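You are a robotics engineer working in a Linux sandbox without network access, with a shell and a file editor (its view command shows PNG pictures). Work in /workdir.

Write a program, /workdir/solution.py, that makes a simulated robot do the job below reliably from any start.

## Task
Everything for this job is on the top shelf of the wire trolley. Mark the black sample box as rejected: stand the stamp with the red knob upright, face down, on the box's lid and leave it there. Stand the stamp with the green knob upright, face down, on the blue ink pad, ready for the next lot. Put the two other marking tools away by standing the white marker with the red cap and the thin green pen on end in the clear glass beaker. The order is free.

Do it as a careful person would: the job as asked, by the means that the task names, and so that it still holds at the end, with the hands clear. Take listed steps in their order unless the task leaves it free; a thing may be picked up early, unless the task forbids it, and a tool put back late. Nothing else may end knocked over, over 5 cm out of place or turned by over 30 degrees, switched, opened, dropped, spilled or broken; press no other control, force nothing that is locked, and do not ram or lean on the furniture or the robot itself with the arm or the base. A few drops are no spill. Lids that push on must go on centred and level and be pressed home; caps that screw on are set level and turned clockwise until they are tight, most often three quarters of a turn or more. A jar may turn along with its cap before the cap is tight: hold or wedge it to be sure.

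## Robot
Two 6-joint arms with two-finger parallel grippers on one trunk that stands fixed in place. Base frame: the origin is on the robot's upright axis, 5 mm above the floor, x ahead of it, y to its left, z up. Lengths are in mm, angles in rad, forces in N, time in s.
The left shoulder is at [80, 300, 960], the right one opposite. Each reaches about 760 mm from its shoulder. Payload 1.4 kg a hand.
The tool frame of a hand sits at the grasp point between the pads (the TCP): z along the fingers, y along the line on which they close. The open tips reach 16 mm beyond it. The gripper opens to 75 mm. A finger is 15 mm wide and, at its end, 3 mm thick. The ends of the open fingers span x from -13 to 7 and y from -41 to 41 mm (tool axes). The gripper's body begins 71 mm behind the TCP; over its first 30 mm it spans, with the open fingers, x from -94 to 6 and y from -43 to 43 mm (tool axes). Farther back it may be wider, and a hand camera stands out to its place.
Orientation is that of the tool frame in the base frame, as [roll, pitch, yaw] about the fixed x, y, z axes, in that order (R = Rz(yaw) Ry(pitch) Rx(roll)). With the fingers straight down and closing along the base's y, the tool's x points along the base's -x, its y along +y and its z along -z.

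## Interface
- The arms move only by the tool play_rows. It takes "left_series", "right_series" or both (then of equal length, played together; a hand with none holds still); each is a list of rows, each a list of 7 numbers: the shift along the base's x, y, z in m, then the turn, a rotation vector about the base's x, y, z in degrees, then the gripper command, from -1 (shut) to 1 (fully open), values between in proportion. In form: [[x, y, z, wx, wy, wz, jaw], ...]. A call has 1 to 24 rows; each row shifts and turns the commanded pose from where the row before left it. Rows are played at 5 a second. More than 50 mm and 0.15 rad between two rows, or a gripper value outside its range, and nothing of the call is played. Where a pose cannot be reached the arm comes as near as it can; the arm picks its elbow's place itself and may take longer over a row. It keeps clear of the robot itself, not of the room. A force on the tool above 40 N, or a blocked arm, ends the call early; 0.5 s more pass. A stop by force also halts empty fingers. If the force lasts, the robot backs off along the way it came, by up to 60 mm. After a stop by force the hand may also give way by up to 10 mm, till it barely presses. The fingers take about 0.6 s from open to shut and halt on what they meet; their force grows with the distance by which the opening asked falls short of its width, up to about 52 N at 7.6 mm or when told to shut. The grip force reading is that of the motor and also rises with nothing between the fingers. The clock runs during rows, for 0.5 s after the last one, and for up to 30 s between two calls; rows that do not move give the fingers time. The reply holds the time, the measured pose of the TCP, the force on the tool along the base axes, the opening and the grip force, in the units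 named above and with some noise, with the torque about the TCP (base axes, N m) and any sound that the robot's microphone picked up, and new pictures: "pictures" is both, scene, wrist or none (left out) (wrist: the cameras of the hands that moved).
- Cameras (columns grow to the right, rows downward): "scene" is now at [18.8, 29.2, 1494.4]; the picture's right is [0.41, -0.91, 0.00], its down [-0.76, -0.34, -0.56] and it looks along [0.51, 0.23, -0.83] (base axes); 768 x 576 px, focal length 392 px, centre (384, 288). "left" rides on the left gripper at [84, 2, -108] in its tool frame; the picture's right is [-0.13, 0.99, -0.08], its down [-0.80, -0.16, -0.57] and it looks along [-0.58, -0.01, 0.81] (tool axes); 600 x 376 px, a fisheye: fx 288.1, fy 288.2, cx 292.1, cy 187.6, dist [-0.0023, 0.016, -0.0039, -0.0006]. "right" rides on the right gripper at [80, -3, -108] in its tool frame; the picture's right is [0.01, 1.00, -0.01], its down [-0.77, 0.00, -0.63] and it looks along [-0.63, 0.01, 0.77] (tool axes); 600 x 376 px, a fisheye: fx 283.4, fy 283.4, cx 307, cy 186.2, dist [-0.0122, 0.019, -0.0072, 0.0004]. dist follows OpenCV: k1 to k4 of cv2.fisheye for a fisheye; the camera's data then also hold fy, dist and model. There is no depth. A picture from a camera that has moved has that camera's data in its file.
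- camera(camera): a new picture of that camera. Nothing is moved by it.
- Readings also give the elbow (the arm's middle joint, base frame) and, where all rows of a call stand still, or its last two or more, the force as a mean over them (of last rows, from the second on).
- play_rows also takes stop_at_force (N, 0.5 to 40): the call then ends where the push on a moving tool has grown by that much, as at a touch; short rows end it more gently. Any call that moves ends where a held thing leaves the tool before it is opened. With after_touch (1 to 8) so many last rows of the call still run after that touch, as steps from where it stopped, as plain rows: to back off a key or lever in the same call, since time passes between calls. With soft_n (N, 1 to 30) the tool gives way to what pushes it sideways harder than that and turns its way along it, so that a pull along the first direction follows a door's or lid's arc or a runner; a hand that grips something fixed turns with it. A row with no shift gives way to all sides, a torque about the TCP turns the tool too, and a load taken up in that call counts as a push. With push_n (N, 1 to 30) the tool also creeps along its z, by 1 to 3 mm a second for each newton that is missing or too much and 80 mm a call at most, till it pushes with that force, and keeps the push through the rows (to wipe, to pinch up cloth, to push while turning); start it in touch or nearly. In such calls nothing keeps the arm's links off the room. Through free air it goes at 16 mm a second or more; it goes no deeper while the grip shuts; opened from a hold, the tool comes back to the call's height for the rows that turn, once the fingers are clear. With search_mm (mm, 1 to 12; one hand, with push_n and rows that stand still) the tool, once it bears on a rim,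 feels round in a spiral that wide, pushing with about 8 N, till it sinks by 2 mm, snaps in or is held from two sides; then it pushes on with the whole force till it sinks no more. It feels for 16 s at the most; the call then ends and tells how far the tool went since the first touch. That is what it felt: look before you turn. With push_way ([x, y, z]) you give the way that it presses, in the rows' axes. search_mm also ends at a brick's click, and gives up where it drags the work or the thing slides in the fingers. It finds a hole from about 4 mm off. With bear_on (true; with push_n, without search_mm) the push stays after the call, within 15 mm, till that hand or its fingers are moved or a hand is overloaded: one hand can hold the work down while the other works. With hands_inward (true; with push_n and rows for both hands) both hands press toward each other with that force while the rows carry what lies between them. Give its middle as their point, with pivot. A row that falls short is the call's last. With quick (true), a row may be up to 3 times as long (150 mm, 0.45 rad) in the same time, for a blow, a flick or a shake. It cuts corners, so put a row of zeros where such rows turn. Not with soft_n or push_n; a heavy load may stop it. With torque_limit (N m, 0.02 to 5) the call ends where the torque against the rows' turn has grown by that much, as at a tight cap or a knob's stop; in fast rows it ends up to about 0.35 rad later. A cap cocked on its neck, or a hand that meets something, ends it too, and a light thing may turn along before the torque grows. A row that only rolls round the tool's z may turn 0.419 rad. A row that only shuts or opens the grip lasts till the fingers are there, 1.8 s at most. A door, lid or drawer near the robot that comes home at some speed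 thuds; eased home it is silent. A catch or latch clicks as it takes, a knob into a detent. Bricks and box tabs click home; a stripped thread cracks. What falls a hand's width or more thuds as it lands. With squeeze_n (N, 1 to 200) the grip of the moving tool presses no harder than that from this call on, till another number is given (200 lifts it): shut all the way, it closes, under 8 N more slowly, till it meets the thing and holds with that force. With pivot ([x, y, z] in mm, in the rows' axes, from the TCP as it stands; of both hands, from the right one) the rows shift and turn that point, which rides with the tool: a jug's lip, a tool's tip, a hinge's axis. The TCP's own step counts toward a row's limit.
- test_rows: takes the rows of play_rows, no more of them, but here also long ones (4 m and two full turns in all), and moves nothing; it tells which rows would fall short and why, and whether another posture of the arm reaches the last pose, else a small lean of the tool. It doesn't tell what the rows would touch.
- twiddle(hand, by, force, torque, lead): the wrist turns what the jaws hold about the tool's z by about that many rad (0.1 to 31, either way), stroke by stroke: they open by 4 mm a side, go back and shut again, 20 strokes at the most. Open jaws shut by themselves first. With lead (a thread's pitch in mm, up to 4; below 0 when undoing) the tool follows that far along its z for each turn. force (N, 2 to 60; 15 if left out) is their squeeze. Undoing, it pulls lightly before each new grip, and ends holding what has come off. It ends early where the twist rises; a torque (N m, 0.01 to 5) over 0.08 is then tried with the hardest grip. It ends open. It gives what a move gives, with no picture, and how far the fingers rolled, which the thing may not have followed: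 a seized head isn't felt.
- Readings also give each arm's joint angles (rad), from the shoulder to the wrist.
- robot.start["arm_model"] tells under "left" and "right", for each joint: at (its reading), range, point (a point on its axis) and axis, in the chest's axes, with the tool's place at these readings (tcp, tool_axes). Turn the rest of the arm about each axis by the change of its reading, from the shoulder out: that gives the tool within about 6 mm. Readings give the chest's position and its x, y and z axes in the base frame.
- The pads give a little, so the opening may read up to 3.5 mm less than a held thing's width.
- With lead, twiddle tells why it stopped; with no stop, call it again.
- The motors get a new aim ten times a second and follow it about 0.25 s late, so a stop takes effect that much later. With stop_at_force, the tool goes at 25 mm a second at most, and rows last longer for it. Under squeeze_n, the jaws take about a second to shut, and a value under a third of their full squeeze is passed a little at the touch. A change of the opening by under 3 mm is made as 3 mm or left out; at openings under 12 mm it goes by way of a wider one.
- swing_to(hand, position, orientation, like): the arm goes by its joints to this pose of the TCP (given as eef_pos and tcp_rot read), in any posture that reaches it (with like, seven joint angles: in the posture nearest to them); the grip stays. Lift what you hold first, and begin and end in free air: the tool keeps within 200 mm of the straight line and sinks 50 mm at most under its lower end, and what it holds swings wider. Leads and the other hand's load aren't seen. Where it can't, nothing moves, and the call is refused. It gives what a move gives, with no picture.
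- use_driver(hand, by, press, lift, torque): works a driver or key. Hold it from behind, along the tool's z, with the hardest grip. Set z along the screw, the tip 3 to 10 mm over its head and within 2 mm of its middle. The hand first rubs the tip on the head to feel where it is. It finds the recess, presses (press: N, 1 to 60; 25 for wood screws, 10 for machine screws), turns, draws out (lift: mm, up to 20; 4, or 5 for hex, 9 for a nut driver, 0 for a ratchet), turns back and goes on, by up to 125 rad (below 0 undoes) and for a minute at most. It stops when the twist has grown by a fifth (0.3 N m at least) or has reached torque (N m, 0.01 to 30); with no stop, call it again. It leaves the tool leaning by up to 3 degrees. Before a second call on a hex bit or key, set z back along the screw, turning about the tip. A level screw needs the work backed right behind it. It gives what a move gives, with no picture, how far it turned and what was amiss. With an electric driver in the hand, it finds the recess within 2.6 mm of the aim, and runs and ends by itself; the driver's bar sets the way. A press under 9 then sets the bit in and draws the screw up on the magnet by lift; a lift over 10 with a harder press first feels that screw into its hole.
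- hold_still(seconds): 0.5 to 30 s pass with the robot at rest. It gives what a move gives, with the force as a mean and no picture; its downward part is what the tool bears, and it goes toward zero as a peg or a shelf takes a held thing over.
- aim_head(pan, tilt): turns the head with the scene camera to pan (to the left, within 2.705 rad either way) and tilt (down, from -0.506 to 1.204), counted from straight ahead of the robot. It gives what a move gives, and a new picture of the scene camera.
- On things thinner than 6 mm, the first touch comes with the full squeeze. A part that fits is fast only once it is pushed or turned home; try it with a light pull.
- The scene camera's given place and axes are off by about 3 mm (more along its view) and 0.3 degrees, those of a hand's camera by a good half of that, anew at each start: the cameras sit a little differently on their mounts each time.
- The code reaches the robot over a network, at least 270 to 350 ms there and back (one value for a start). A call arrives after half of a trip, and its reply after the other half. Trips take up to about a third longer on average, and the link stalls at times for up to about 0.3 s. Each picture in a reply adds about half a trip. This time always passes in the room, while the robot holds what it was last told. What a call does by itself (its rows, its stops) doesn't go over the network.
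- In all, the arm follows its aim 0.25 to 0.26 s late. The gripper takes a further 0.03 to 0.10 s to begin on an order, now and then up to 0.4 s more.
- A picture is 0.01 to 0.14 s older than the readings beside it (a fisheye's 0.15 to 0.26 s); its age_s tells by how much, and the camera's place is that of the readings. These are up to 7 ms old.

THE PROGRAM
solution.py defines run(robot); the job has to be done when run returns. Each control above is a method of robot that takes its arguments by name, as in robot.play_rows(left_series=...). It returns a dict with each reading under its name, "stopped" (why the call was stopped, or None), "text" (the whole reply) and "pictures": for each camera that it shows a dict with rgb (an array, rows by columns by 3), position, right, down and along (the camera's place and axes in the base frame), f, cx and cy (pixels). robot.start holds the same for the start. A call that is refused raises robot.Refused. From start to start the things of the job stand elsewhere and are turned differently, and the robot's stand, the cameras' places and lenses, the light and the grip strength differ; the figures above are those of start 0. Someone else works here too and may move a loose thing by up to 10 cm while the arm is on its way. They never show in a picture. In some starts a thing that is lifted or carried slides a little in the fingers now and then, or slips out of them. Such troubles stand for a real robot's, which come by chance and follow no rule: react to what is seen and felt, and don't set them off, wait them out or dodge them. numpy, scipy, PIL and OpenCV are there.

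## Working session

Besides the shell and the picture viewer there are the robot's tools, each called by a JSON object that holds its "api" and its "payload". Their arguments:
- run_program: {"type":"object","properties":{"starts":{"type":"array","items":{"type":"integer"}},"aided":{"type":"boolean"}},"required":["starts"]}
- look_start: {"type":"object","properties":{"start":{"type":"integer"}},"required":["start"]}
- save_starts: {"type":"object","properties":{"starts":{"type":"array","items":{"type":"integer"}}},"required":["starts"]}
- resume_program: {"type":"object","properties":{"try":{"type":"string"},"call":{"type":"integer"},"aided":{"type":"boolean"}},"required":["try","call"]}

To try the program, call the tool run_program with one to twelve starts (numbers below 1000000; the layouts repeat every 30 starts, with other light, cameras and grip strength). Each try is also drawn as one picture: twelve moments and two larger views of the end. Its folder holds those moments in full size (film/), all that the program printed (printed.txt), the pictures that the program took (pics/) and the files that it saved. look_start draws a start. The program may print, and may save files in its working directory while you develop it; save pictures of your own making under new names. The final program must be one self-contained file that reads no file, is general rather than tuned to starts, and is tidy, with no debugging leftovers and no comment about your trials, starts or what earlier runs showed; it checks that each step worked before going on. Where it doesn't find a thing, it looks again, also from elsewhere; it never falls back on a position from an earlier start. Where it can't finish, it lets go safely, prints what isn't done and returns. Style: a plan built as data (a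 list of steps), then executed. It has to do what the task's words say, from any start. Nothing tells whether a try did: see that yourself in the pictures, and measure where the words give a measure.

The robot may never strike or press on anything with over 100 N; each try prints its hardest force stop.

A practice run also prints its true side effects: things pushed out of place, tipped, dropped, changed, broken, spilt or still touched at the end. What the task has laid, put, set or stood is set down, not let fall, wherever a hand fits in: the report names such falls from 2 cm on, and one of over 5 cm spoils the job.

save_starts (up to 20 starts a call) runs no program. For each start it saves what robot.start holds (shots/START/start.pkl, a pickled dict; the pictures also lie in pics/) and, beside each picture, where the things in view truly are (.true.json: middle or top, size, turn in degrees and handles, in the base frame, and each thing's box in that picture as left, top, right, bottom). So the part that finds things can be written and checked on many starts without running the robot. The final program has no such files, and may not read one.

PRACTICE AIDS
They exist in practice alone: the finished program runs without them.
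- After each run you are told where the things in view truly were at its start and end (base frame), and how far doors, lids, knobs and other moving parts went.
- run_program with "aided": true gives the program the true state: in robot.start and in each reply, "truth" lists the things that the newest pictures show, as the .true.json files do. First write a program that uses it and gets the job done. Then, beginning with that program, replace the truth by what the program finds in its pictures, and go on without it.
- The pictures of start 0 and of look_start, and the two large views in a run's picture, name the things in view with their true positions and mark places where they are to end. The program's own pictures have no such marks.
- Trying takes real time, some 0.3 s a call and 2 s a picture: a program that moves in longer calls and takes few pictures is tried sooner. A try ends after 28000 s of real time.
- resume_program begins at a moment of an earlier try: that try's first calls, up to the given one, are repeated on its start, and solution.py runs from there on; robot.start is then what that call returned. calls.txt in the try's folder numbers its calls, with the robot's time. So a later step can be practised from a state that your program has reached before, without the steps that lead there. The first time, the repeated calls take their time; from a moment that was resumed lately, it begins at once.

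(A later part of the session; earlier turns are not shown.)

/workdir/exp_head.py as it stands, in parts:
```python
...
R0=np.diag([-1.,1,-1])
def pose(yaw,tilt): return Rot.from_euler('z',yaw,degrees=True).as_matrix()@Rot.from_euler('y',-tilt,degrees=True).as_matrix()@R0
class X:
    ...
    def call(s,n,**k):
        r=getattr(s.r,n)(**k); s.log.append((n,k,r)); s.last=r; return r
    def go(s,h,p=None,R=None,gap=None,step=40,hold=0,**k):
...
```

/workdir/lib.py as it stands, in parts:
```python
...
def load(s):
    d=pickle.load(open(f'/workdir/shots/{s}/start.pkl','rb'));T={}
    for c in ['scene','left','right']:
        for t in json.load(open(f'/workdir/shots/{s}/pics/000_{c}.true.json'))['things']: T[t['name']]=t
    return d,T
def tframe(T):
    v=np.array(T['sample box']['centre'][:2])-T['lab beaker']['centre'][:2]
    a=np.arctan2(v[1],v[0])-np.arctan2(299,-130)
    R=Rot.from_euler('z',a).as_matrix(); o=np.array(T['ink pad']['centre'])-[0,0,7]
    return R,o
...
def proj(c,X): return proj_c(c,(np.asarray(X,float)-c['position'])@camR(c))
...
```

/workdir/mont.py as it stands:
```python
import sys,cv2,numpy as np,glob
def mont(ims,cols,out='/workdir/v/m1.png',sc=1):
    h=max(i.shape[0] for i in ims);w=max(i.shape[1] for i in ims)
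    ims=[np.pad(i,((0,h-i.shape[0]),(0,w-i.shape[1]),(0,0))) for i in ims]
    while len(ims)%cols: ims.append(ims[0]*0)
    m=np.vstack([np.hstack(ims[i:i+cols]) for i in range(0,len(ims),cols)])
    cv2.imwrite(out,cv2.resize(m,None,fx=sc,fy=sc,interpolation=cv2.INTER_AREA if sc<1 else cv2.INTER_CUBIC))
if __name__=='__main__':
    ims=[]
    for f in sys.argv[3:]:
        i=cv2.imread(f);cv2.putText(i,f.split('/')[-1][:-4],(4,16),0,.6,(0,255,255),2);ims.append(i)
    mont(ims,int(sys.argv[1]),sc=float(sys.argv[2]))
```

View /workdir/v/m1.png

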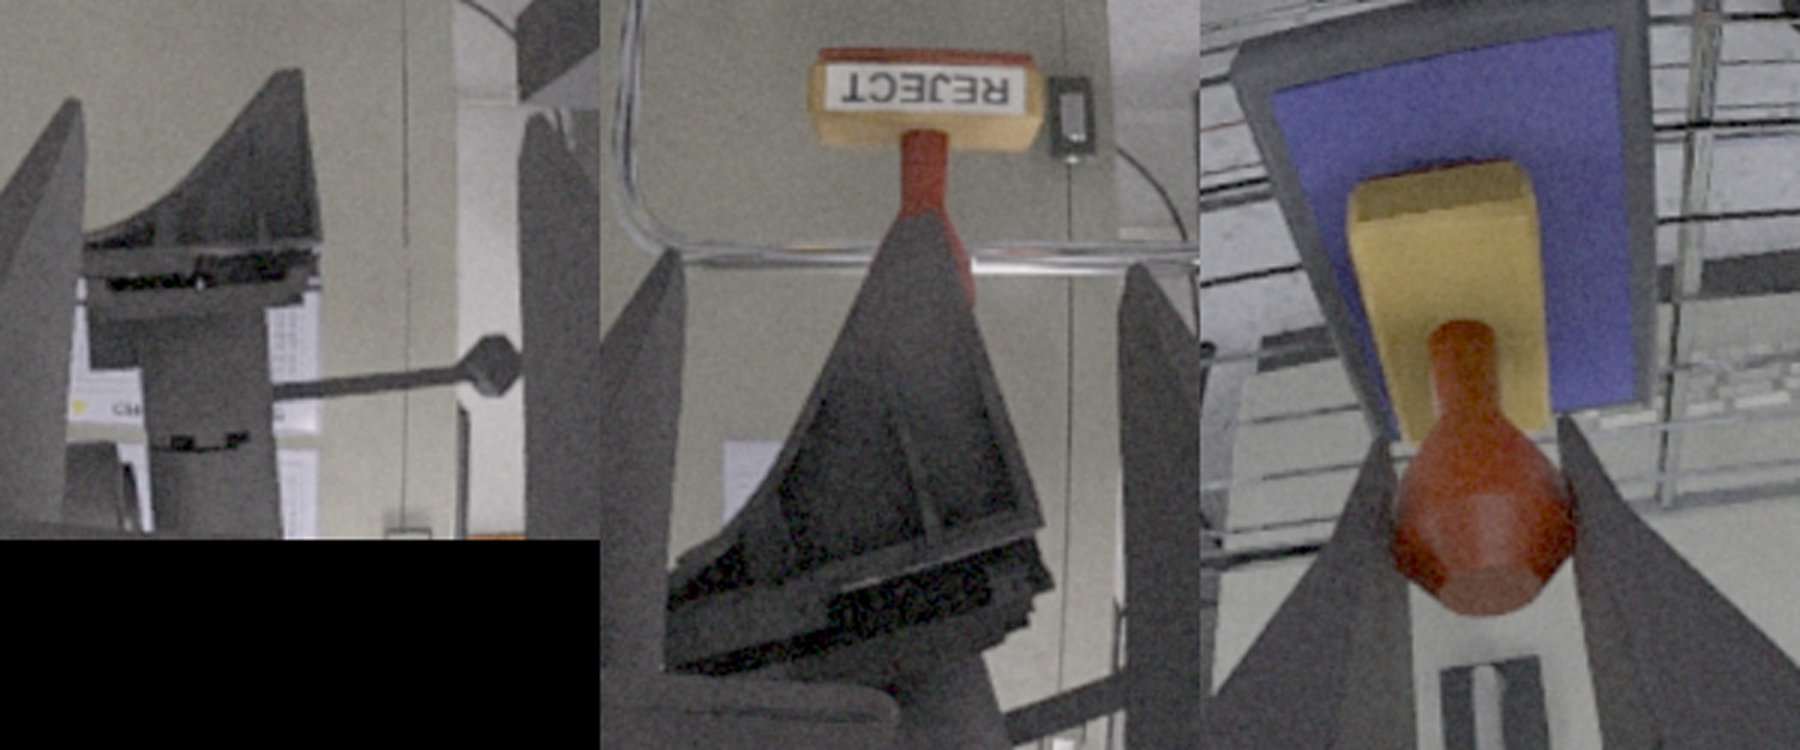

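```bash
cd /workdir; cat exp_head.py - > solution.py <<'E'
def body(x):
    def test(h,ps):
        p=x.p[h];R=x.R[h];rows=[]
        for p1,R1 in ps:
            p1=np.array(p1,float)
            rows.append([*map(float,(p1-p)/1000),*map(float,Rot.from_matrix(R1@R.T).as_rotvec(degrees=True)),1]);p,R=p1,R1
        r=x.r.test_rows(**{h+'_series':rows}); return r
    x.go('left',[380,300,950],R0); x.go('right',[260,-360,980],R0)
    R=pose(0,15)
    r=test('left',[([400,208,700],R),([294,208,686],R)]+[([294,208,z],R) for z in range(700,800,20)]);print(r)
    for tilt,y in ((15,208),(0,100),(60,200),(-25,200)):
      for z in (600,650,700,740,780,820,860,900,950):
        R=pose(0,tilt)
        r=test('left',[([480 if tilt>50 else 400 if tilt>=0 else 340,y,z],R),([100,y,z],R)]);print(tilt,y,z,r['text'][:330].replace('\n',' '))
E
```

```text
(no output)
```

{"api": "run_program", "payload": {"starts": [7], "aided": true}}

```text
start 7: the program ran to its end; ended at 18 s after 39 calls; force stops 0; side effects: none; picture: runs/005_start7/film.png
truly, at the start (base frame, mm): reject stamp middle [452.0, 65.0, 628.0], turned 6.0 degrees; sample box middle [294.0, 208.0, 604.0], turned 6.0 degrees; pass stamp middle [445.0, 195.0, 614.0], turned 6.0 degrees; ink pad middle [452.0, 65.0, 584.0], turned 6.0 degrees; marker pen middle [283.0, 37.0, 586.0], turned 6.0 degrees; lab beaker middle [457.0, -75.0, 625.0], turned 6.0 degrees; pen middle [339.0, -80.0, 582.0], turned 6.0 degrees; filled resin mould middle [460.0, 296.0, 590.0], turned 6.0 degrees
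truly, at the end (base frame, mm): reject stamp middle [452.0, 65.0, 628.0], turned 6.0 degrees; sample box middle [294.0, 208.0, 604.0], turned 6.0 degrees; pass stamp middle [445.0, 195.0, 614.0], turned 6.0 degrees; ink pad middle [452.0, 65.0, 584.0], turned 6.0 degrees; marker pen middle [283.0, 37.0, 586.0], turned 6.0 degrees; lab beaker middle [457.0, -75.0, 625.0], turned 6.0 degrees; pen middle [339.0, -80.0, 582.0], turned 6.0 degrees; filled resin mould middle [460.0, 296.0, 590.0], turned 6.0 degrees
l short: row 2 (row 2: the arm would meet the robot's body; short by 254.0 mm and 0.0 rad; no clear posture reaches the last pose from here)
60 200 780 left hand would fall short: row 2 (row 2: joint 3 at its end (1 is at the shoulder); short by 208.0 mm and 0.0 rad; no clear posture reaches the last pose from here)
60 200 820 left hand would fall short: row 2 (row 2: the arm would meet the robot's body; short by 226.0 mm and 0.0 rad; no clear posture reaches the last pose from here)
60 200 860 left hand would fall short: row 2 (row 2: the arm would meet the robot's body; short by 226.0 mm and 0.0 rad; no clear posture reaches the last pose from here)
60 200 900 left hand would fall short: row 2 (row 2: the arm would meet the robot's body; short by 156.0 mm and 0.0 rad; no clear posture reaches the last pose from here)
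60 200 950 left hand would fall short: row 2 (row 2: joint 4 at its end (1 is at the shoulder); short by 57.0 mm and 0.0 rad; no clear posture reaches the last pose from here)
-25 200 600 every row is in reach
-25 200 650 left hand would fall short: row 2 (row 2: the arm would meet the robot's body; short by 105.0 mm and 0.0 rad; no clear posture reaches the last pose from here)
-25 200 700 left hand would fall short: row 2 (row 2: the arm would meet the robot's body; short by 105.0 mm and 0.0 rad; no clear posture reaches the last pose from here)
-25 200 740 left hand would fall short: row 2 (row 2: the arm would meet the robot's body; short by 46.0 mm and 0.0 rad; no clear posture reaches the last pose from here)
-25 200 780 left hand would fall short: row 2 (row 2: the arm would meet the robot's body; short by 64.0 mm and 0.0 rad; no clear posture reaches the last pose from here)
-25 200 820 left hand would fall short: row 2 (row 2: the arm would meet the robot's body; short by 77.0 mm and 0.0 rad; no clear posture reaches the last pose from here)
-25 200 860 left hand would fall short: row 2 (row 2: the arm would meet the robot's body; short by 79.0 mm and 0.0 rad; no clear posture reaches the last pose from here)
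-25 200 900 left hand would fall short: row 2 (row 2: the arm would meet the robot's body; short by 9.0 mm and 0.0 rad; no clear posture reaches the last pose from here; it does with the tool turned by [0.175, 0.192, -0.07] rad about the base axes)
-25 200 950 left hand would fall short: row 1, 2 (row 1: joint 4 at its end (1 is at the shoulder); short by 39.0 mm and 0.157 rad; another posture of the arm reaches the last pose)
```

```bash
cd /workdir; head -1 runs/005_start7/printed.txt | cut -c1-1500
```

```text
1 l 1.3 [380. 300. 950.] err [-2.8 -0.3  0.1] [0.3 0.  0.3] F [0.0, 0.1, -0.5] 74.9 None
```

```bash
cd /workdir; sed -n 3p runs/005_start7/printed.txt | cut -c1-900; sed -n '4,26p' runs/005_start7/printed.txt | sed -e 's/left hand would fall short: //; s/the arm would meet//; s/; no clear.*//' | cut -c1-110
```

```text
{'stopped': None, 'text': "left hand would fall short: row 4, 5, 6, 7 (row 4: the arm would meet the robot's body; short by 18.0 mm and 0.0 rad; another posture of the arm reaches the last pose)", 'left hand would fall short': "row 4, 5, 6, 7 (row 4: the arm would meet the robot's body; short by 18.0 mm and 0.0 rad; another posture of the arm reaches the last pose)", 'truth': [{'name': 'reject stamp', 'centre': [452.0, 65.0, 628.0], 'size': [60.0, 32.0, 74.0], 'yaw': 6.0, 'tilt': 0, 'foot_top_z': [591.0, 665.0]}, {'name': 'sample box', 'centre': [294.0, 208.0, 604.0], 'size': [110.0, 167.0, 54.0], 'yaw': 6.0, 'tilt': 0, 'foot_top_z': [577.0, 631.0]}, {'name': 'pass stamp', 'centre': [445.0, 195.0, 614.0], 'size': [60.0, 32.0, 74.0], 'yaw': 6.0, 'tilt': 0, 'foot_top_z': [577.0, 651.0]}, {'name': 'ink pad', 'centre': [452.0, 65.0, 584.0], 'size': [110.0, 74.0, 14.0], 'yaw': 6.0, 'tilt': 0,
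15 208 600 row 2 (row 2:  the robot's body; short by 126.0 mm and 0.0 rad
15 208 650 row 2 (row 2:  the robot's body; short by 109.0 mm and 0.0 rad
15 208 700 row 2 (row 2:  the robot's body; short by 192.0 mm and 0.0 rad
15 208 740 row 2 (row 2:  the robot's body; short by 195.0 mm and 0.0 rad
15 208 780 row 2 (row 2:  the robot's body; short by 179.0 mm and 0.0 rad
15 208 820 row 2 (row 2:  the robot's body; short by 82.0 mm and 0.0 rad
15 208 860 row 2 (row 2:  the robot's body; short by 71.0 mm and 0.0 rad
15 208 900 row 2 (row 2:  the robot's body; short by 41.0 mm and 0.0 rad
15 208 950 row 2 (row 2:  the robot's body; short by 23.0 mm and 0.0 rad
0 100 600 row 2 (row 2:  the robot's body; short by 67.0 mm and 0.0 rad
0 100 650 row 2 (row 2:  the robot's body; short by 63.0 mm and 0.0 rad
0 100 700 row 2 (row 2:  the robot's body; short by 168.0 mm and 0.0 rad
0 100 740 row 2 (row 2:  the robot's body; short by 162.0 mm and 0.0 rad
0 100 780 row 2 (row 2:  the robot's body; short by 72.0 mm and 0.0 rad
0 100 820 row 2 (row 2:  the robot's body; short by 72.0 mm and 0.0 rad
0 100 860 row 2 (row 2:  the robot's body; short by 72.0 mm and 0.0 rad
0 100 900 every row is in reach
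0 100 950 every row is in reach
60 200 600 row 2 (row 2: joint 4 at its end (1 is at the shoulder); short by 335.0 mm and 0.0 rad
60 200 650 row 2 (row 2: joint 4 at its end (1 is at the shoulder); short by 317.0 mm and 0.0 rad
60 200 700 row 2 (row 2: joint 4 at its end (1 is at the shoulder); short by 287.0 mm and 0.0 rad
60 200 740 row 2 (row 2:  the robot's body; short by 254.0 mm and 0.0 rad
60 200 780 row 2 (row 2: joint 3 at its end (1 is at the shoulder); short by 208.0 mm and 0.0 rad
```

```bash
cd /workdir; df -h . | tail -1
cat exp_head.py - > solution.py <<'E'
def body(x):
    def C(n):
        x.T.update({a['name']:a for a in x.last.get('truth') or []}); return np.array(x.T[n]['centre'])
    z0=x.T['pen']['foot_top_z'][0]
    x.go('left',[290,370,970],R0); x.go('right',[290,-370,970],R0)
    x.call('aim_head',pan=0.0,tilt=1.08)
    P=dict(pictures='wrist',hold=1)
    def az(h,p): return np.degrees(np.arctan2(p[1]-(300 if h=='left' else -300),p[0]-60))
    k=C('reject stamp')+[0,0,24]; R=pose(az('left',k),30)
    for d in (150,70): x.go('left',k-R[:,2]*d,R,**P)
    x.go('left',k-R[:,2]*130,R)
    k=C('pass stamp')+[0,0,24]; R=pose(az('left',k),25)
    x.go('left',k-R[:,2]*90,R,**P)
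    x.go('left',C('sample box')+[0,0,150],pose(0,0),**P)
    x.go('left',C('marker pen')+[10,0,150],pose(0,0),gap=36,**P)
    x.go('left',[300,300,900],R0);x.go('left',[290,370,970],R0)
    b=C('lab beaker')+[0,0,48]; a=az('right',b);u=np.array([np.cos(np.radians(a)),np.sin(np.radians(a)),0])
    x.go('right',b-u*90+[0,0,150],pose(a,10),gap=36,**P)
    x.go('right',b-u*50+[0,0,70],pose(a,20),gap=18,**P)
    x.go('right',b-u*90+[0,0,40],pose(a,45),gap=10,**P)
    x.go('right',C('pen')+[-10,0,150],pose(0,5),gap=36,**P)
    x.go('right',C('pen')+[-30,0,60],pose(0,10),**P)
    x.go('right',C('pen')+[-30,-130,60],pose(0,-10),**P)
    x.call('camera',camera='scene')
E
```

```text
/dev/vda        252G  1.7G   80G   2% /
```

{"api": "run_program", "payload": {"starts": [1,3,6,8,13,18], "aided": true}}

```text
start 1: the program ran to its end; ended at 38 s after 18 calls; force stops 0; side effects: none; picture: runs/006_start1/film.png
truly, at the start (base frame, mm): reject stamp middle [610.0, 25.0, 644.0], turned 2.0 degrees; sample box middle [465.0, 180.0, 619.0], turned 2.0 degrees; pass stamp middle [614.0, 155.0, 630.0], turned 2.0 degrees; ink pad middle [610.0, 25.0, 600.0], turned 2.0 degrees; marker pen middle [439.0, 11.0, 602.0], turned 2.0 degrees; lab beaker middle [603.0, -115.0, 640.0], turned 2.0 degrees; pen middle [485.0, -111.0, 598.0], turned 2.0 degrees
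truly, at the end (base frame, mm): reject stamp middle [610.0, 25.0, 644.0], turned 2.0 degrees; sample box middle [465.0, 180.0, 619.0], turned 2.0 degrees; pass stamp middle [614.0, 155.0, 630.0], turned 2.0 degrees; ink pad middle [610.0, 25.0, 600.0], turned 2.0 degrees; marker pen middle [439.0, 11.0, 602.0], turned 2.0 degrees; lab beaker middle [586.0, -198.0, 640.0], turned 1.0 degrees; pen middle [485.0, -111.0, 598.0], turned 2.0 degrees; wire trolley middle [527.0, -52.0, 463.0], turned -2.0 degrees
truly, parts that move: bake oven door turns from 0 (shut) to 100 (open) degrees: 0 at the start, 0 to 0 on the way, 0 at the end; bake oven door latch turns from 0 (shut) to 90 (open) degrees: 0 at the start, 0 to 0 on the way, 0 at the end
1 l 2.1 [290. 370. 970.] err [-2.4 -0.2  0.2] [ 0.2 -0.1  0.2] F [-2.7, -1.1, -1.5] 75.0 None
2 r 4.2 [ 290. -370.  970.] err [ 0.8  0.  -2.4] [-0.3  0.1 -0.3] F [1.1, 0.1, -0.3] 75.0 None
4 l 9.2 [543.  59. 798.] err [-1.1 -0.3  4. ] [-0.6  0.1  0.3] F [-5.2, 3.1, 1.0] 75.0 None
5 l 10.9 [579.  41. 729.] err [-3.2  0.5  1.3] [-0.3  0.5  0.2] F [-5.6, 2.9, 1.7] 75.0 None
6 l 12.3 [552.  54. 781.] err [ 0.2 -0.6 -4.5] [-0.4  0.1  0.3] F [8.1, -3.9, -2.1] 75.0 None
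7 l 14.2 [577. 165. 736.] err [-0.5  1.1  4.7] [-0.2 -0.5  0.3] F [-4.8, 1.4, 1.9] 75.0 None
8 l 16.5 [465. 180. 769.] err [-0.1  1.5 -4.3] [ 0.3  0.2 -0. ] F [5.4, -1.6, -1.3] 75.0 None
9 l 18.9 [449.  11. 752.] err [ 2.2 -0.7  3.8] [-0.4 -0.7 -0.1] F [-11.9, 7.4, 1.7] 36.0 None
10 l 21.8 [300. 300. 900.] err [ 3.4  0.7 -0.8] [ 0.2 -0.5  0.4] F [3.2, -0.6, -0.6] 36.0 None
11 l 23.3 [290. 370. 970.] err [ 0.3  1.3 -4.8] [0.2 0.4 0.4] F [-1.6, -1.2, -3.4] 36.0 None
12 r 26.2 [ 518. -144.  838.] err [1.1 0.7 3.3] [ 0.4 -0.3  0.1] F [-7.2, -2.7, -0.2] 36.0 None
13 r 28.1 [ 556. -131.  758.] err [4.2 2.1 7.4] [ 0.3 -0.6  0.1] F [0.9, 0.1, 1.5] 18.0 None
14 r 30.3 [ 518. -144.  728.] err [-1.3 -0.6 -6.8] [-0.3  0.8 -0.2] F [3.6, 1.4, -3.7] 10.0 None
15 r 32.9 [ 475. -111.  748.] err [ 1.4 -2.2  4.4] [-0.1 -0.8  0.4] F [-5.8, -2.0, 0.7] 36.0 None
16 r 34.8 [ 455. -111.  658.] err [4.9 2.7 5.3] [ 0.6 -0.4  0.2] F [1.0, -0.1, 1.5] 36.0 None
17 r 37.0 [ 455. -241.  658.] err [ 2.5 -0.1  3.1] [-0.2 -0.9  0.1] F [2.3, 0.7, -1.0] 36.0 None

start 3: the program ran to its end; ended at 36 s after 18 calls; force stops 0; side effects: none; picture: runs/006_start3/film.png
truly, at the start (base frame, mm): reject stamp middle [553.0, 99.0, 633.0], turned 0.0 degrees; sample box middle [414.0, 259.0, 611.0], turned 0.0 degrees; pass stamp middle [562.0, 228.0, 619.0], turned 0.0 degrees; ink pad middle [553.0, 99.0, 589.0], turned 0.0 degrees; marker pen middle [382.0, 90.0, 591.0], turned 0.0 degrees; lab beaker middle [542.0, -41.0, 630.0], turned 0.0 degrees; pen middle [424.0, -33.0, 587.0], turned 0.0 degrees; filled resin mould middle [589.0, 327.0, 595.0], turned 0.0 degrees
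truly, at the end (base frame, mm): reject stamp middle [553.0, 99.0, 633.0], turned 0.0 degrees; sample box middle [414.0, 259.0, 611.0], turned 0.0 degrees; pass stamp middle [562.0, 228.0, 619.0], turned 0.0 degrees; ink pad middle [553.0, 99.0, 589.0], turned 0.0 degrees; marker pen middle [382.0, 90.0, 591.0], turned 0.0 degrees; lab beaker middle [542.0, -41.0, 630.0], turned 0.0 degrees; pen middle [424.0, -33.0, 587.0], turned 0.0 degrees; wire trolley middle [468.0, 24.0, 452.0], turned -4.0 degrees
truly, parts that move: bake oven door turns from 0 (shut) to 100 (open) degrees: 0 at the start, 0 to 0 on the way, 0 at the end; bake oven door latch turns from 0 (shut) to 90 (open) degrees: 0 at the start, 0 to 0 on the way, 0 at the end
1 l 1.5 [290. 370. 970.] err [ 1.4  0.9 -0.9] [0.3 0.  0.4] F [6.3, 0.9, 2.1] 75.1 None
2 r 4.2 [ 290. -370.  970.] err [-4.4 -0.1  0.3] [-0.4  0.3 -0. ] F [-6.0, 2.9, -2.7] 75.1 None
4 l 8.9 [484. 127. 787.] err [-2.  -0.1  2.3] [-0.2 -0.  -0.1] F [-4.3, 2.2, 1.4] 75.1 None
5 l 10.4 [521. 112. 718.] err [ 0.8 -0.7  5.1] [-0.3 -0.3 -0.1] F [-4.2, 0.7, 2.1] 75.1 None
6 l 11.8 [493. 124. 770.] err [ 3.3 -1.5 -3.1] [-0.2 -0.1 -0.1] F [6.5, -3.0, -2.3] 75.1 None
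7 l 13.7 [524. 233. 725.] err [ 1.8 -0.9  4.5] [-0.  -0.7 -0.3] F [-1.4, 1.0, -0.3] 75.1 None
8 l 15.6 [414. 259. 761.] err [-0.4 -0.2 -4.1] [-0.   0.4 -0.8] F [5.0, -0.2, -3.3] 75.1 None
9 l 17.9 [392.  90. 741.] err [ 0.  -1.1  3.9] [-0.6 -0.5 -0.5] F [-3.7, 2.7, 1.8] 36.0 None
10 l 20.3 [300. 300. 900.] err [ 3.2 -1.2 -0.4] [ 0.  -0.2 -0.1] F [3.3, -0.2, -1.0] 36.0 None
11 l 21.7 [290. 370. 970.] err [-0.2 -1.5 -4. ] [-0.   0.8 -0.1] F [-1.5, -1.1, -2.4] 36.0 None
12 r 24.8 [463. -84. 828.] err [0.9 0.6 3.7] [ 0.7 -0.6 -0.3] F [-6.1, -3.0, 0.0] 36.0 None
13 r 26.6 [498. -65. 748.] err [2.5 1.4 7.8] [ 0.6 -0.6 -0.1] F [0.0, -0.3, 2.5] 18.0 None
14 r 28.5 [463. -84. 718.] err [-2.  -1.7 -6.4] [-0.6  0.9 -0.2] F [2.5, 1.6, -2.4] 9.9 None
15 r 31.3 [414. -33. 737.] err [ 2.3 -1.5  3.2] [-0.  -0.7  0. ] F [-3.6, -3.4, 1.4] 36.0 None
16 r 33.1 [394. -33. 647.] err [3.5 2.7 6. ] [ 0.8 -0.2  0.5] F [0.7, -0.1, 2.3] 36.0 None
17 r 35.1 [ 394. -163.  647.] err [ 2.4 -0.2  3. ] [ 0.1 -0.7 -0.2] F [-2.9, -2.3, 2.1] 36.0 None

start 6: the program ran to its end; ended at 36 s after 18 calls; force stops 0; side effects: none; picture: runs/006_start6/film.png
truly, at the start (base frame, mm): reject stamp middle [552.0, 216.0, 642.0], turned 5.0 degrees; sample box middle [399.0, 362.0, 617.0], turned 5.0 degrees; pass stamp middle [549.0, 346.0, 628.0], turned 5.0 degrees; ink pad middle [552.0, 216.0, 598.0], turned 5.0 degrees; marker pen middle [383.0, 192.0, 600.0], turned 5.0 degrees; lab beaker middle [554.0, 76.0, 638.0], turned 5.0 degrees; pen middle [436.0, 73.0, 596.0], turned 5.0 degrees; filled resin mould middle [566.0, 447.0, 604.0], turned 5.0 degrees
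truly, at the end (base frame, mm): reject stamp middle [552.0, 216.0, 642.0], turned 5.0 degrees; sample box middle [399.0, 362.0, 617.0], turned 5.0 degrees; pass stamp middle [549.0, 346.0, 628.0], turned 5.0 degrees; ink pad middle [552.0, 216.0, 598.0], turned 5.0 degrees; marker pen middle [383.0, 192.0, 600.0], turned 5.0 degrees; lab beaker middle [596.0, 118.0, 638.0], turned 6.0 degrees; pen middle [436.0, 73.0, 596.0], turned 5.0 degrees; wire trolley middle [475.0, 134.0, 461.0], turned 2.0 degrees
truly, parts that move: bake oven door turns from 0 (shut) to 100 (open) degrees: 0 at the start, 0 to 0 on the way, 0 at the end
1 l 1.1 [290. 370. 970.] err [ 0.5  0.4 -1.5] [ 0.1  0.3 -0.1] F [4.1, 2.1, 1.9] 75.1 None
2 r 4.0 [ 290. -370.  970.] err [ 0.9 -1.1  1.8] [-0.5  0.1 -0.2] F [-4.0, 2.3, -3.9] 75.1 None
4 l 8.4 [478. 229. 796.] err [-3.7 -0.9 -1. ] [-0.3  0.7 -0.2] F [-6.1, 0.8, 2.3] 75.1 None
5 l 10.1 [517. 222. 727.] err [-2.8 -0.7  5.5] [-0.4  0.4 -0.2] F [-3.4, 1.5, 1.6] 75.1 None
6 l 11.5 [488. 227. 779.] err [ 1.5 -0.2 -2.5] [-0.5  0.  -0. ] F [4.8, -0.7, -2.4] 75.1 None
7 l 13.4 [511. 342. 734.] err [ 1.2 -0.3  3.6] [-0.2 -0.6 -0.2] F [-5.5, -0.1, 2.3] 75.1 None
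8 l 15.4 [399. 362. 767.] err [-1.7 -3.1 -5.1] [-0.2  0.4  0.2] F [4.7, -0.1, -1.7] 75.1 None
9 l 17.6 [393. 192. 750.] err [ 0.  -2.   3.2] [-0.6 -0.6 -0.1] F [-1.8, 1.0, 1.6] 36.0 None
10 l 19.9 [300. 300. 900.] err [ 3.4 -2.8 -2.7] [-0.1 -0.1  0.2] F [3.4, -0.6, -0.2] 36.0 None
11 l 21.4 [290. 370. 970.] err [ 0.5 -0.6 -6.4] [-0.1  0.7  0.3] F [-1.6, -1.0, -2.4] 36.0 None
12 r 24.7 [482.  21. 836.] err [-6.5 -9.3  6.7] [ 0.6 -0.1 -1.2] F [-4.1, -2.0, 0.6] 36.0 None
13 r 26.6 [514.  46. 756.] err [-2.5 -6.3 13.3] [ 0.6 -0.  -0.9] F [-6.3, -5.0, 1.8] 18.0 None
14 r 28.6 [482.  21. 726.] err [ -8.5 -10.7  -6.4] [-0.5  1.4 -0.7] F [3.2, 3.6, -3.3] 10.1 None
15 r 31.4 [426.  73. 746.] err [ -1.5 -11.1   6.7] [ 0.1 -0.6 -0.9] F [1.2, -0.7, 0.7] 36.0 None
16 r 33.3 [406.  73. 656.] err [ 1.4 -3.2 10.6] [ 1.  -0.2 -0.5] F [-0.5, -0.9, 2.7] 36.0 None
17 r 35.3 [406. -57. 656.] err [-8.9 -8.9 -3. ] [-0.7  0.5 -0.9] F [3.7, 1.7, -2.7] 36.0 None

start 8: the program ran to its end; ended at 37 s after 18 calls; force stops 0; side effects: none; picture: runs/006_start8/film.png
truly, at the start (base frame, mm): reject stamp middle [591.0, 39.0, 629.0], turned 2.0 degrees; sample box middle [444.0, 192.0, 606.0], turned 2.0 degrees; pass stamp middle [593.0, 169.0, 615.0], turned 2.0 degrees; ink pad middle [591.0, 39.0, 585.0], turned 2.0 degrees; marker pen middle [420.0, 22.0, 587.0], turned 2.0 degrees; lab beaker middle [586.0, -101.0, 626.0], turned 2.0 degrees; pen middle [468.0, -99.0, 583.0], turned 2.0 degrees
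truly, at the end (base frame, mm): reject stamp middle [591.0, 39.0, 629.0], turned 2.0 degrees; sample box middle [444.0, 192.0, 606.0], turned 2.0 degrees; pass stamp middle [593.0, 169.0, 615.0], turned 2.0 degrees; ink pad middle [591.0, 39.0, 585.0], turned 2.0 degrees; marker pen middle [420.0, 22.0, 587.0], turned 2.0 degrees; lab beaker middle [586.0, -101.0, 626.0], turned 2.0 degrees; pen middle [468.0, -99.0, 583.0], turned 2.0 degrees; wire trolley middle [509.0, -39.0, 449.0], turned -1.0 degrees
truly, parts that move: bake oven door turns from 0 (shut) to 100 (open) degrees: 0 at the start, 0 to 0 on the way, 0 at the end; bake oven door latch turns from 0 (shut) to 90 (open) degrees: 0 at the start, 0 to 0 on the way, 0 at the end
1 l 2.1 [290. 370. 970.] err [-0.4  1.1 -1.3] [0.5 0.  0.1] F [-1.1, -0.8, -0.9] 75.0 None
2 r 4.2 [ 290. -370.  970.] err [-3.2  1.6  0.6] [-0.2  0.2  0.1] F [-2.1, 2.3, -1.4] 75.0 None
4 l 9.2 [524.  72. 783.] err [-2.6 -0.6  2.4] [-0.4  0.2  0.5] F [-7.3, 4.4, 1.2] 75.0 None
5 l 10.9 [560.  54. 714.] err [-0.2 -2.1  5. ] [-0.6 -0.4  0.3] F [-4.8, 2.7, 1.3] 75.0 None
6 l 12.4 [533.  68. 766.] err [ 0.7 -1.6 -3.1] [-0.3  0.2  0.4] F [6.2, -3.2, -3.4] 75.0 None
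7 l 14.2 [556. 178. 721.] err [-0.6 -3.4  4.2] [-0.1 -0.5 -0.1] F [-5.1, 0.4, 2.3] 75.0 None
8 l 16.5 [444. 192. 756.] err [-1.   2.  -5.8] [ 0.5  0.4 -0.3] F [7.7, -1.5, -2.4] 75.0 None
9 l 18.7 [430.  22. 737.] err [ 1.7 -1.2  2.7] [-0.3 -0.7 -0.1] F [-6.8, 4.5, 1.5] 36.0 None
10 l 21.6 [300. 300. 900.] err [3.8 1.4 0. ] [ 0.6 -0.1  0.3] F [5.2, -0.6, -0.1] 36.0 None
11 l 23.0 [290. 370. 970.] err [-2.   0.6 -3.2] [0.4 1.  0.2] F [0.8, -1.0, -2.1] 36.0 None
12 r 25.9 [ 502. -133.  824.] err [0.9 0.9 3.2] [ 0.3 -0.2 -0. ] F [-6.4, -3.5, 0.0] 36.0 None
13 r 27.7 [ 539. -119.  744.] err [3.9 2.3 8.1] [ 0.4 -0.8  0. ] F [0.5, -0.6, 1.9] 18.1 None
14 r 29.8 [ 502. -133.  714.] err [-2.1  0.  -5.8] [-0.4  0.7 -0.2] F [1.9, 0.7, -3.2] 9.9 None
15 r 32.4 [458. -99. 733.] err [ 1.9 -1.1  4.8] [-0.3 -0.7  0.3] F [1.2, -0.1, 0.2] 36.0 None
16 r 34.3 [438. -99. 643.] err [3.4 2.5 6.1] [ 0.4 -0.4  0.1] F [0.6, 0.1, 0.1] 36.0 None
17 r 36.3 [ 438. -229.  643.] err [ 2.8 -0.3  2.4] [-0.3 -0.8  0.1] F [-4.8, -0.9, 2.1] 36.0 None

start 13: the program ran to its end; ended at 37 s after 18 calls; force stops 0; side effects: none; picture: runs/006_start13/film.png
truly, at the start (base frame, mm): reject stamp middle [505.0, -62.0, 633.0], turned -2.0 degrees; sample box middle [370.0, 102.0, 610.0], turned -2.0 degrees; pass stamp middle [517.0, 68.0, 619.0], turned -2.0 degrees; ink pad middle [505.0, -62.0, 589.0], turned -2.0 degrees; marker pen middle [334.0, -65.0, 591.0], turned -2.0 degrees; lab beaker middle [489.0, -201.0, 629.0], turned -2.0 degrees; pen middle [372.0, -189.0, 587.0], turned -2.0 degrees; filled resin mould middle [547.0, 165.0, 595.0], turned -2.0 degrees
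truly, at the end (base frame, mm): reject stamp middle [505.0, -62.0, 633.0], turned -2.0 degrees; sample box middle [370.0, 102.0, 610.0], turned -2.0 degrees; pass stamp middle [517.0, 68.0, 619.0], turned -2.0 degrees; ink pad middle [505.0, -62.0, 589.0], turned -2.0 degrees; marker pen middle [334.0, -65.0, 591.0], turned -2.0 degrees; lab beaker middle [489.0, -201.0, 629.0], turned -2.0 degrees; pen middle [372.0, -189.0, 587.0], turned -2.0 degrees; wire trolley middle [417.0, -134.0, 452.0], turned -6.0 degrees
1 l 2.3 [290. 370. 970.] err [-1.1 -0.5 -2.3] [0.6 0.2 0.1] F [-3.1, -1.8, -2.3] 75.0 None
2 r 4.2 [ 290. -370.  970.] err [ 3.8 -0.9 -1.6] [ 0.2 -0.1 -0.3] F [3.9, -1.6, 0.6] 75.0 None
4 l 9.3 [447. -15. 787.] err [0.7 1.3 2.6] [-0.2  0.3  0.6] F [-2.8, 2.1, 0.8] 75.0 None
5 l 10.9 [478. -40. 718.] err [0.5 1.3 3. ] [-0.3  0.2  0.6] F [-3.1, 3.7, 2.8] 75.0 None
6 l 12.3 [455. -21. 770.] err [ 3.  -0.5 -4.1] [-0.3  0.1  0.6] F [5.5, -3.6, -1.6] 75.0 None
7 l 14.1 [483.  85. 725.] err [ 3.6 -2.9  6. ] [-0.4 -0.7  0.2] F [2.4, -0.9, 0.0] 75.0 None
8 l 16.5 [370. 102. 760.] err [ 2.7 -0.1 -5.4] [ 0.5 -0.  -0.1] F [3.3, -1.8, -1.4] 75.0 None
9 l 18.7 [344. -65. 741.] err [ 1.4 -1.1  3.9] [-0.4 -0.6 -0.3] F [-4.4, 5.4, 2.0] 36.0 None
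10 l 21.9 [300. 300. 900.] err [-1.  -0.1 -3.1] [0.6 0.7 0.1] F [2.7, -0.9, -1.1] 36.0 None
11 l 23.4 [290. 370. 970.] err [-0.6 -0.1 -3.9] [ 0.4  0.9 -0. ] F [-1.3, -1.7, -3.6] 36.0 None
12 r 25.6 [ 401. -221.  827.] err [-1.2 -1.4  3. ] [0.1 0.1 0.2] F [-4.7, -1.8, 1.0] 36.0 None
13 r 27.4 [ 440. -212.  747.] err [ 3.9 -0.8  5.5] [ 0.2 -0.6  0.1] F [-0.1, 0.6, 2.3] 18.0 None
14 r 29.4 [ 401. -221.  717.] err [ 3.6 -0.2  2.6] [-0.1 -0.4 -0.1] F [1.4, -0.8, 2.6] 10.0 None
15 r 32.0 [ 362. -189.  737.] err [ 1.2 -2.2  2. ] [-0.4 -0.4  0.3] F [-3.5, -1.5, 1.2] 36.0 None
16 r 33.9 [ 342. -189.  647.] err [3.4 0.8 3.8] [ 0.7 -0.4  0. ] F [0.5, -0.8, 2.8] 36.0 None
17 r 35.9 [ 342. -319.  647.] err [2.1 0.5 2.3] [-0.  -0.6 -0.2] F [-2.1, 1.0, 1.7] 36.0 None

start 18: the program ran to its end; ended at 36 s after 18 calls; force stops 0; side effects: none; picture: runs/006_start18/film.png
truly, at the start (base frame, mm): reject stamp middle [621.0, 40.0, 640.0], turned -5.0 degrees; sample box middle [496.0, 211.0, 615.0], turned -5.0 degrees; pass stamp middle [641.0, 168.0, 626.0], turned -5.0 degrees; ink pad middle [621.0, 40.0, 596.0], turned -5.0 degrees; marker pen middle [450.0, 46.0, 598.0], turned -5.0 degrees; lab beaker middle [598.0, -99.0, 636.0], turned -5.0 degrees; pen middle [481.0, -80.0, 594.0], turned -5.0 degrees
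truly, at the end (base frame, mm): reject stamp middle [621.0, 40.0, 640.0], turned -5.0 degrees; sample box middle [496.0, 211.0, 615.0], turned -5.0 degrees; pass stamp middle [641.0, 168.0, 626.0], turned -5.0 degrees; ink pad middle [621.0, 40.0, 596.0], turned -5.0 degrees; marker pen middle [450.0, 46.0, 598.0], turned -5.0 degrees; lab beaker middle [598.0, -99.0, 636.0], turned -5.0 degrees; pen middle [481.0, -80.0, 594.0], turned -5.0 degrees; wire trolley middle [529.0, -27.0, 459.0], turned -9.0 degrees
truly, parts that move: bake oven door turns from 0 (shut) to 100 (open) degrees: 0 at the start, 0 to 0 on the way, 0 at the end; bake oven door latch turns from 0 (shut) to 90 (open) degrees: 0 at the start, 0 to 0 on the way, 0 at the end
1 l 1.9 [290. 370. 970.] err [-0.7  1.6 -0.7] [ 0.7 -0.1  0.3] F [-3.4, -1.2, -2.3] 74.9 None
2 r 4.3 [ 290. -370.  970.] err [-4.  -0.5 -2.4] [-0.2  0.7 -0.2] F [-3.5, 2.6, -1.9] 74.9 None
4 l 9.2 [553.  72. 794.] err [-2.4  3.5  5.2] [-0.3  0.2  0.3] F [-6.4, 3.6, 0.7] 74.9 None
5 l 10.8 [589.  55. 725.] err [1.  0.9 4.4] [-0.6 -0.4  0.1] F [-5.7, 2.0, 1.5] 74.9 None
6 l 12.2 [562.  67. 777.] err [-0.   1.9 -4.7] [-0.2  0.5  0.2] F [10.9, -4.7, -3.0] 74.9 None
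7 l 14.1 [604. 176. 732.] err [0.6 1.  6.5] [-0.4 -0.7 -0.1] F [-7.3, 1.9, 1.9] 74.9 None
8 l 16.2 [496. 211. 765.] err [-2.3  0.1 -7.2] [ 0.3  0.8 -0.5] F [6.3, -1.2, -1.7] 74.9 None
9 l 18.4 [460.  46. 748.] err [0.8 1.7 3.4] [-0.5 -0.3 -0.3] F [-6.4, 3.7, 1.3] 35.8 None
10 l 21.2 [300. 300. 900.] err [ 1.3 -0.3 -0.4] [0.1 0.3 0.2] F [4.9, -0.1, -0.1] 35.8 None
11 l 22.6 [290. 370. 970.] err [-1.9  1.3 -3.1] [-0.   1.2  0.2] F [-1.1, -0.6, -2.5] 35.8 None
12 r 25.4 [ 514. -130.  834.] err [0.8 0.5 4.4] [ 0.4 -0.6 -0.1] F [-4.3, -1.5, 0.3] 35.8 None
13 r 27.2 [ 551. -116.  754.] err [4.2 1.8 7.5] [ 0.5 -0.7  0.1] F [-2.5, -1.0, 2.1] 17.9 None
14 r 29.2 [ 514. -130.  724.] err [-3.  -1.9 -8.2] [-0.3  0.9 -0.1] F [3.9, 1.0, -2.4] 9.9 None
15 r 31.7 [471. -80. 744.] err [ 1.8 -2.9  4.3] [ 0.2 -0.8  0.2] F [-4.5, -2.4, 1.8] 35.8 None
16 r 33.5 [451. -80. 654.] err [5.9 3.1 6.9] [ 0.8 -0.6  0.1] F [1.0, -1.2, 1.6] 35.8 None
17 r 35.5 [ 451. -210.  654.] err [2.3 0.9 3.6] [-0.1 -0.6 -0.2] F [-8.8, -0.5, 4.0] 35.8 None
```

```bash
cd /workdir
cat > t4.py <<'E'
from lib import *
import glob
from mont import mont
H=np.zeros((100,360))
pics=[]
for s in range(40):
    d,T=load(s); pics+=list(d['pictures'].values())
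for c in pics:
    g=cv2.GaussianBlur(c['rgb'].astype(np.float32),(0,0),.8)+1
    l=g.mean(2);m=(l>np.median(l)*.8)&(g.max(2)<240)
    g/=np.median(g[m]/l[m][:,None],0)
    hsv=cv2.cvtColor(g/255,cv2.COLOR_RGB2HSV)
    s=(g.max(2)-g.min(2))/(g.max(2)+.15*np.median(l))
    flat=np.abs(s-cv2.dilate(s,np.ones((3,3))))<.04
    h,_,_=np.histogram2d(s[flat],(hsv[...,0][flat]+90)%360,bins=(100,360),range=((0,1),(0,360)));H+=h
im=cv2.applyColorMap((np.log1p(H)*35).clip(0,255).astype('uint8')[::-1],cv2.COLORMAP_TURBO)
im=cv2.resize(im,None,fx=3.5,fy=4,interpolation=0)
for h in range(-90,270,15): cv2.putText(im,'|'+str(h),(int((h+90)*3.5),12),0,.4,(255,255,255))
for s in range(0,100,10): cv2.putText(im,'_'+str(s),(0,400-s*4),0,.4,(255,255,255))
cv2.imwrite('v/m2.png',im)
out=[]
for f in sorted(glob.glob('runs/006*/log.pkl')):
    L=pickle.load(open(f,'rb'));T={t['name']:t for t in L[0][2]['truth']};R,o=tframe(T);c=L[3][2]['pictures']['scene']
    X,Y=np.meshgrid(np.arange(200,-330,-1.5),np.arange(400,-500,-1.5),indexing='ij')
    uv=proj(c,np.stack([X,Y,0*X],-1)@R.T+o).astype('f4')
    out.append(cv2.remap(c['rgb'],uv[...,0]-.5,uv[...,1]-.5,cv2.INTER_CUBIC)[...,::-1])
mont(out,3)
E
python3 t4.py
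```

```text
(no output)
```

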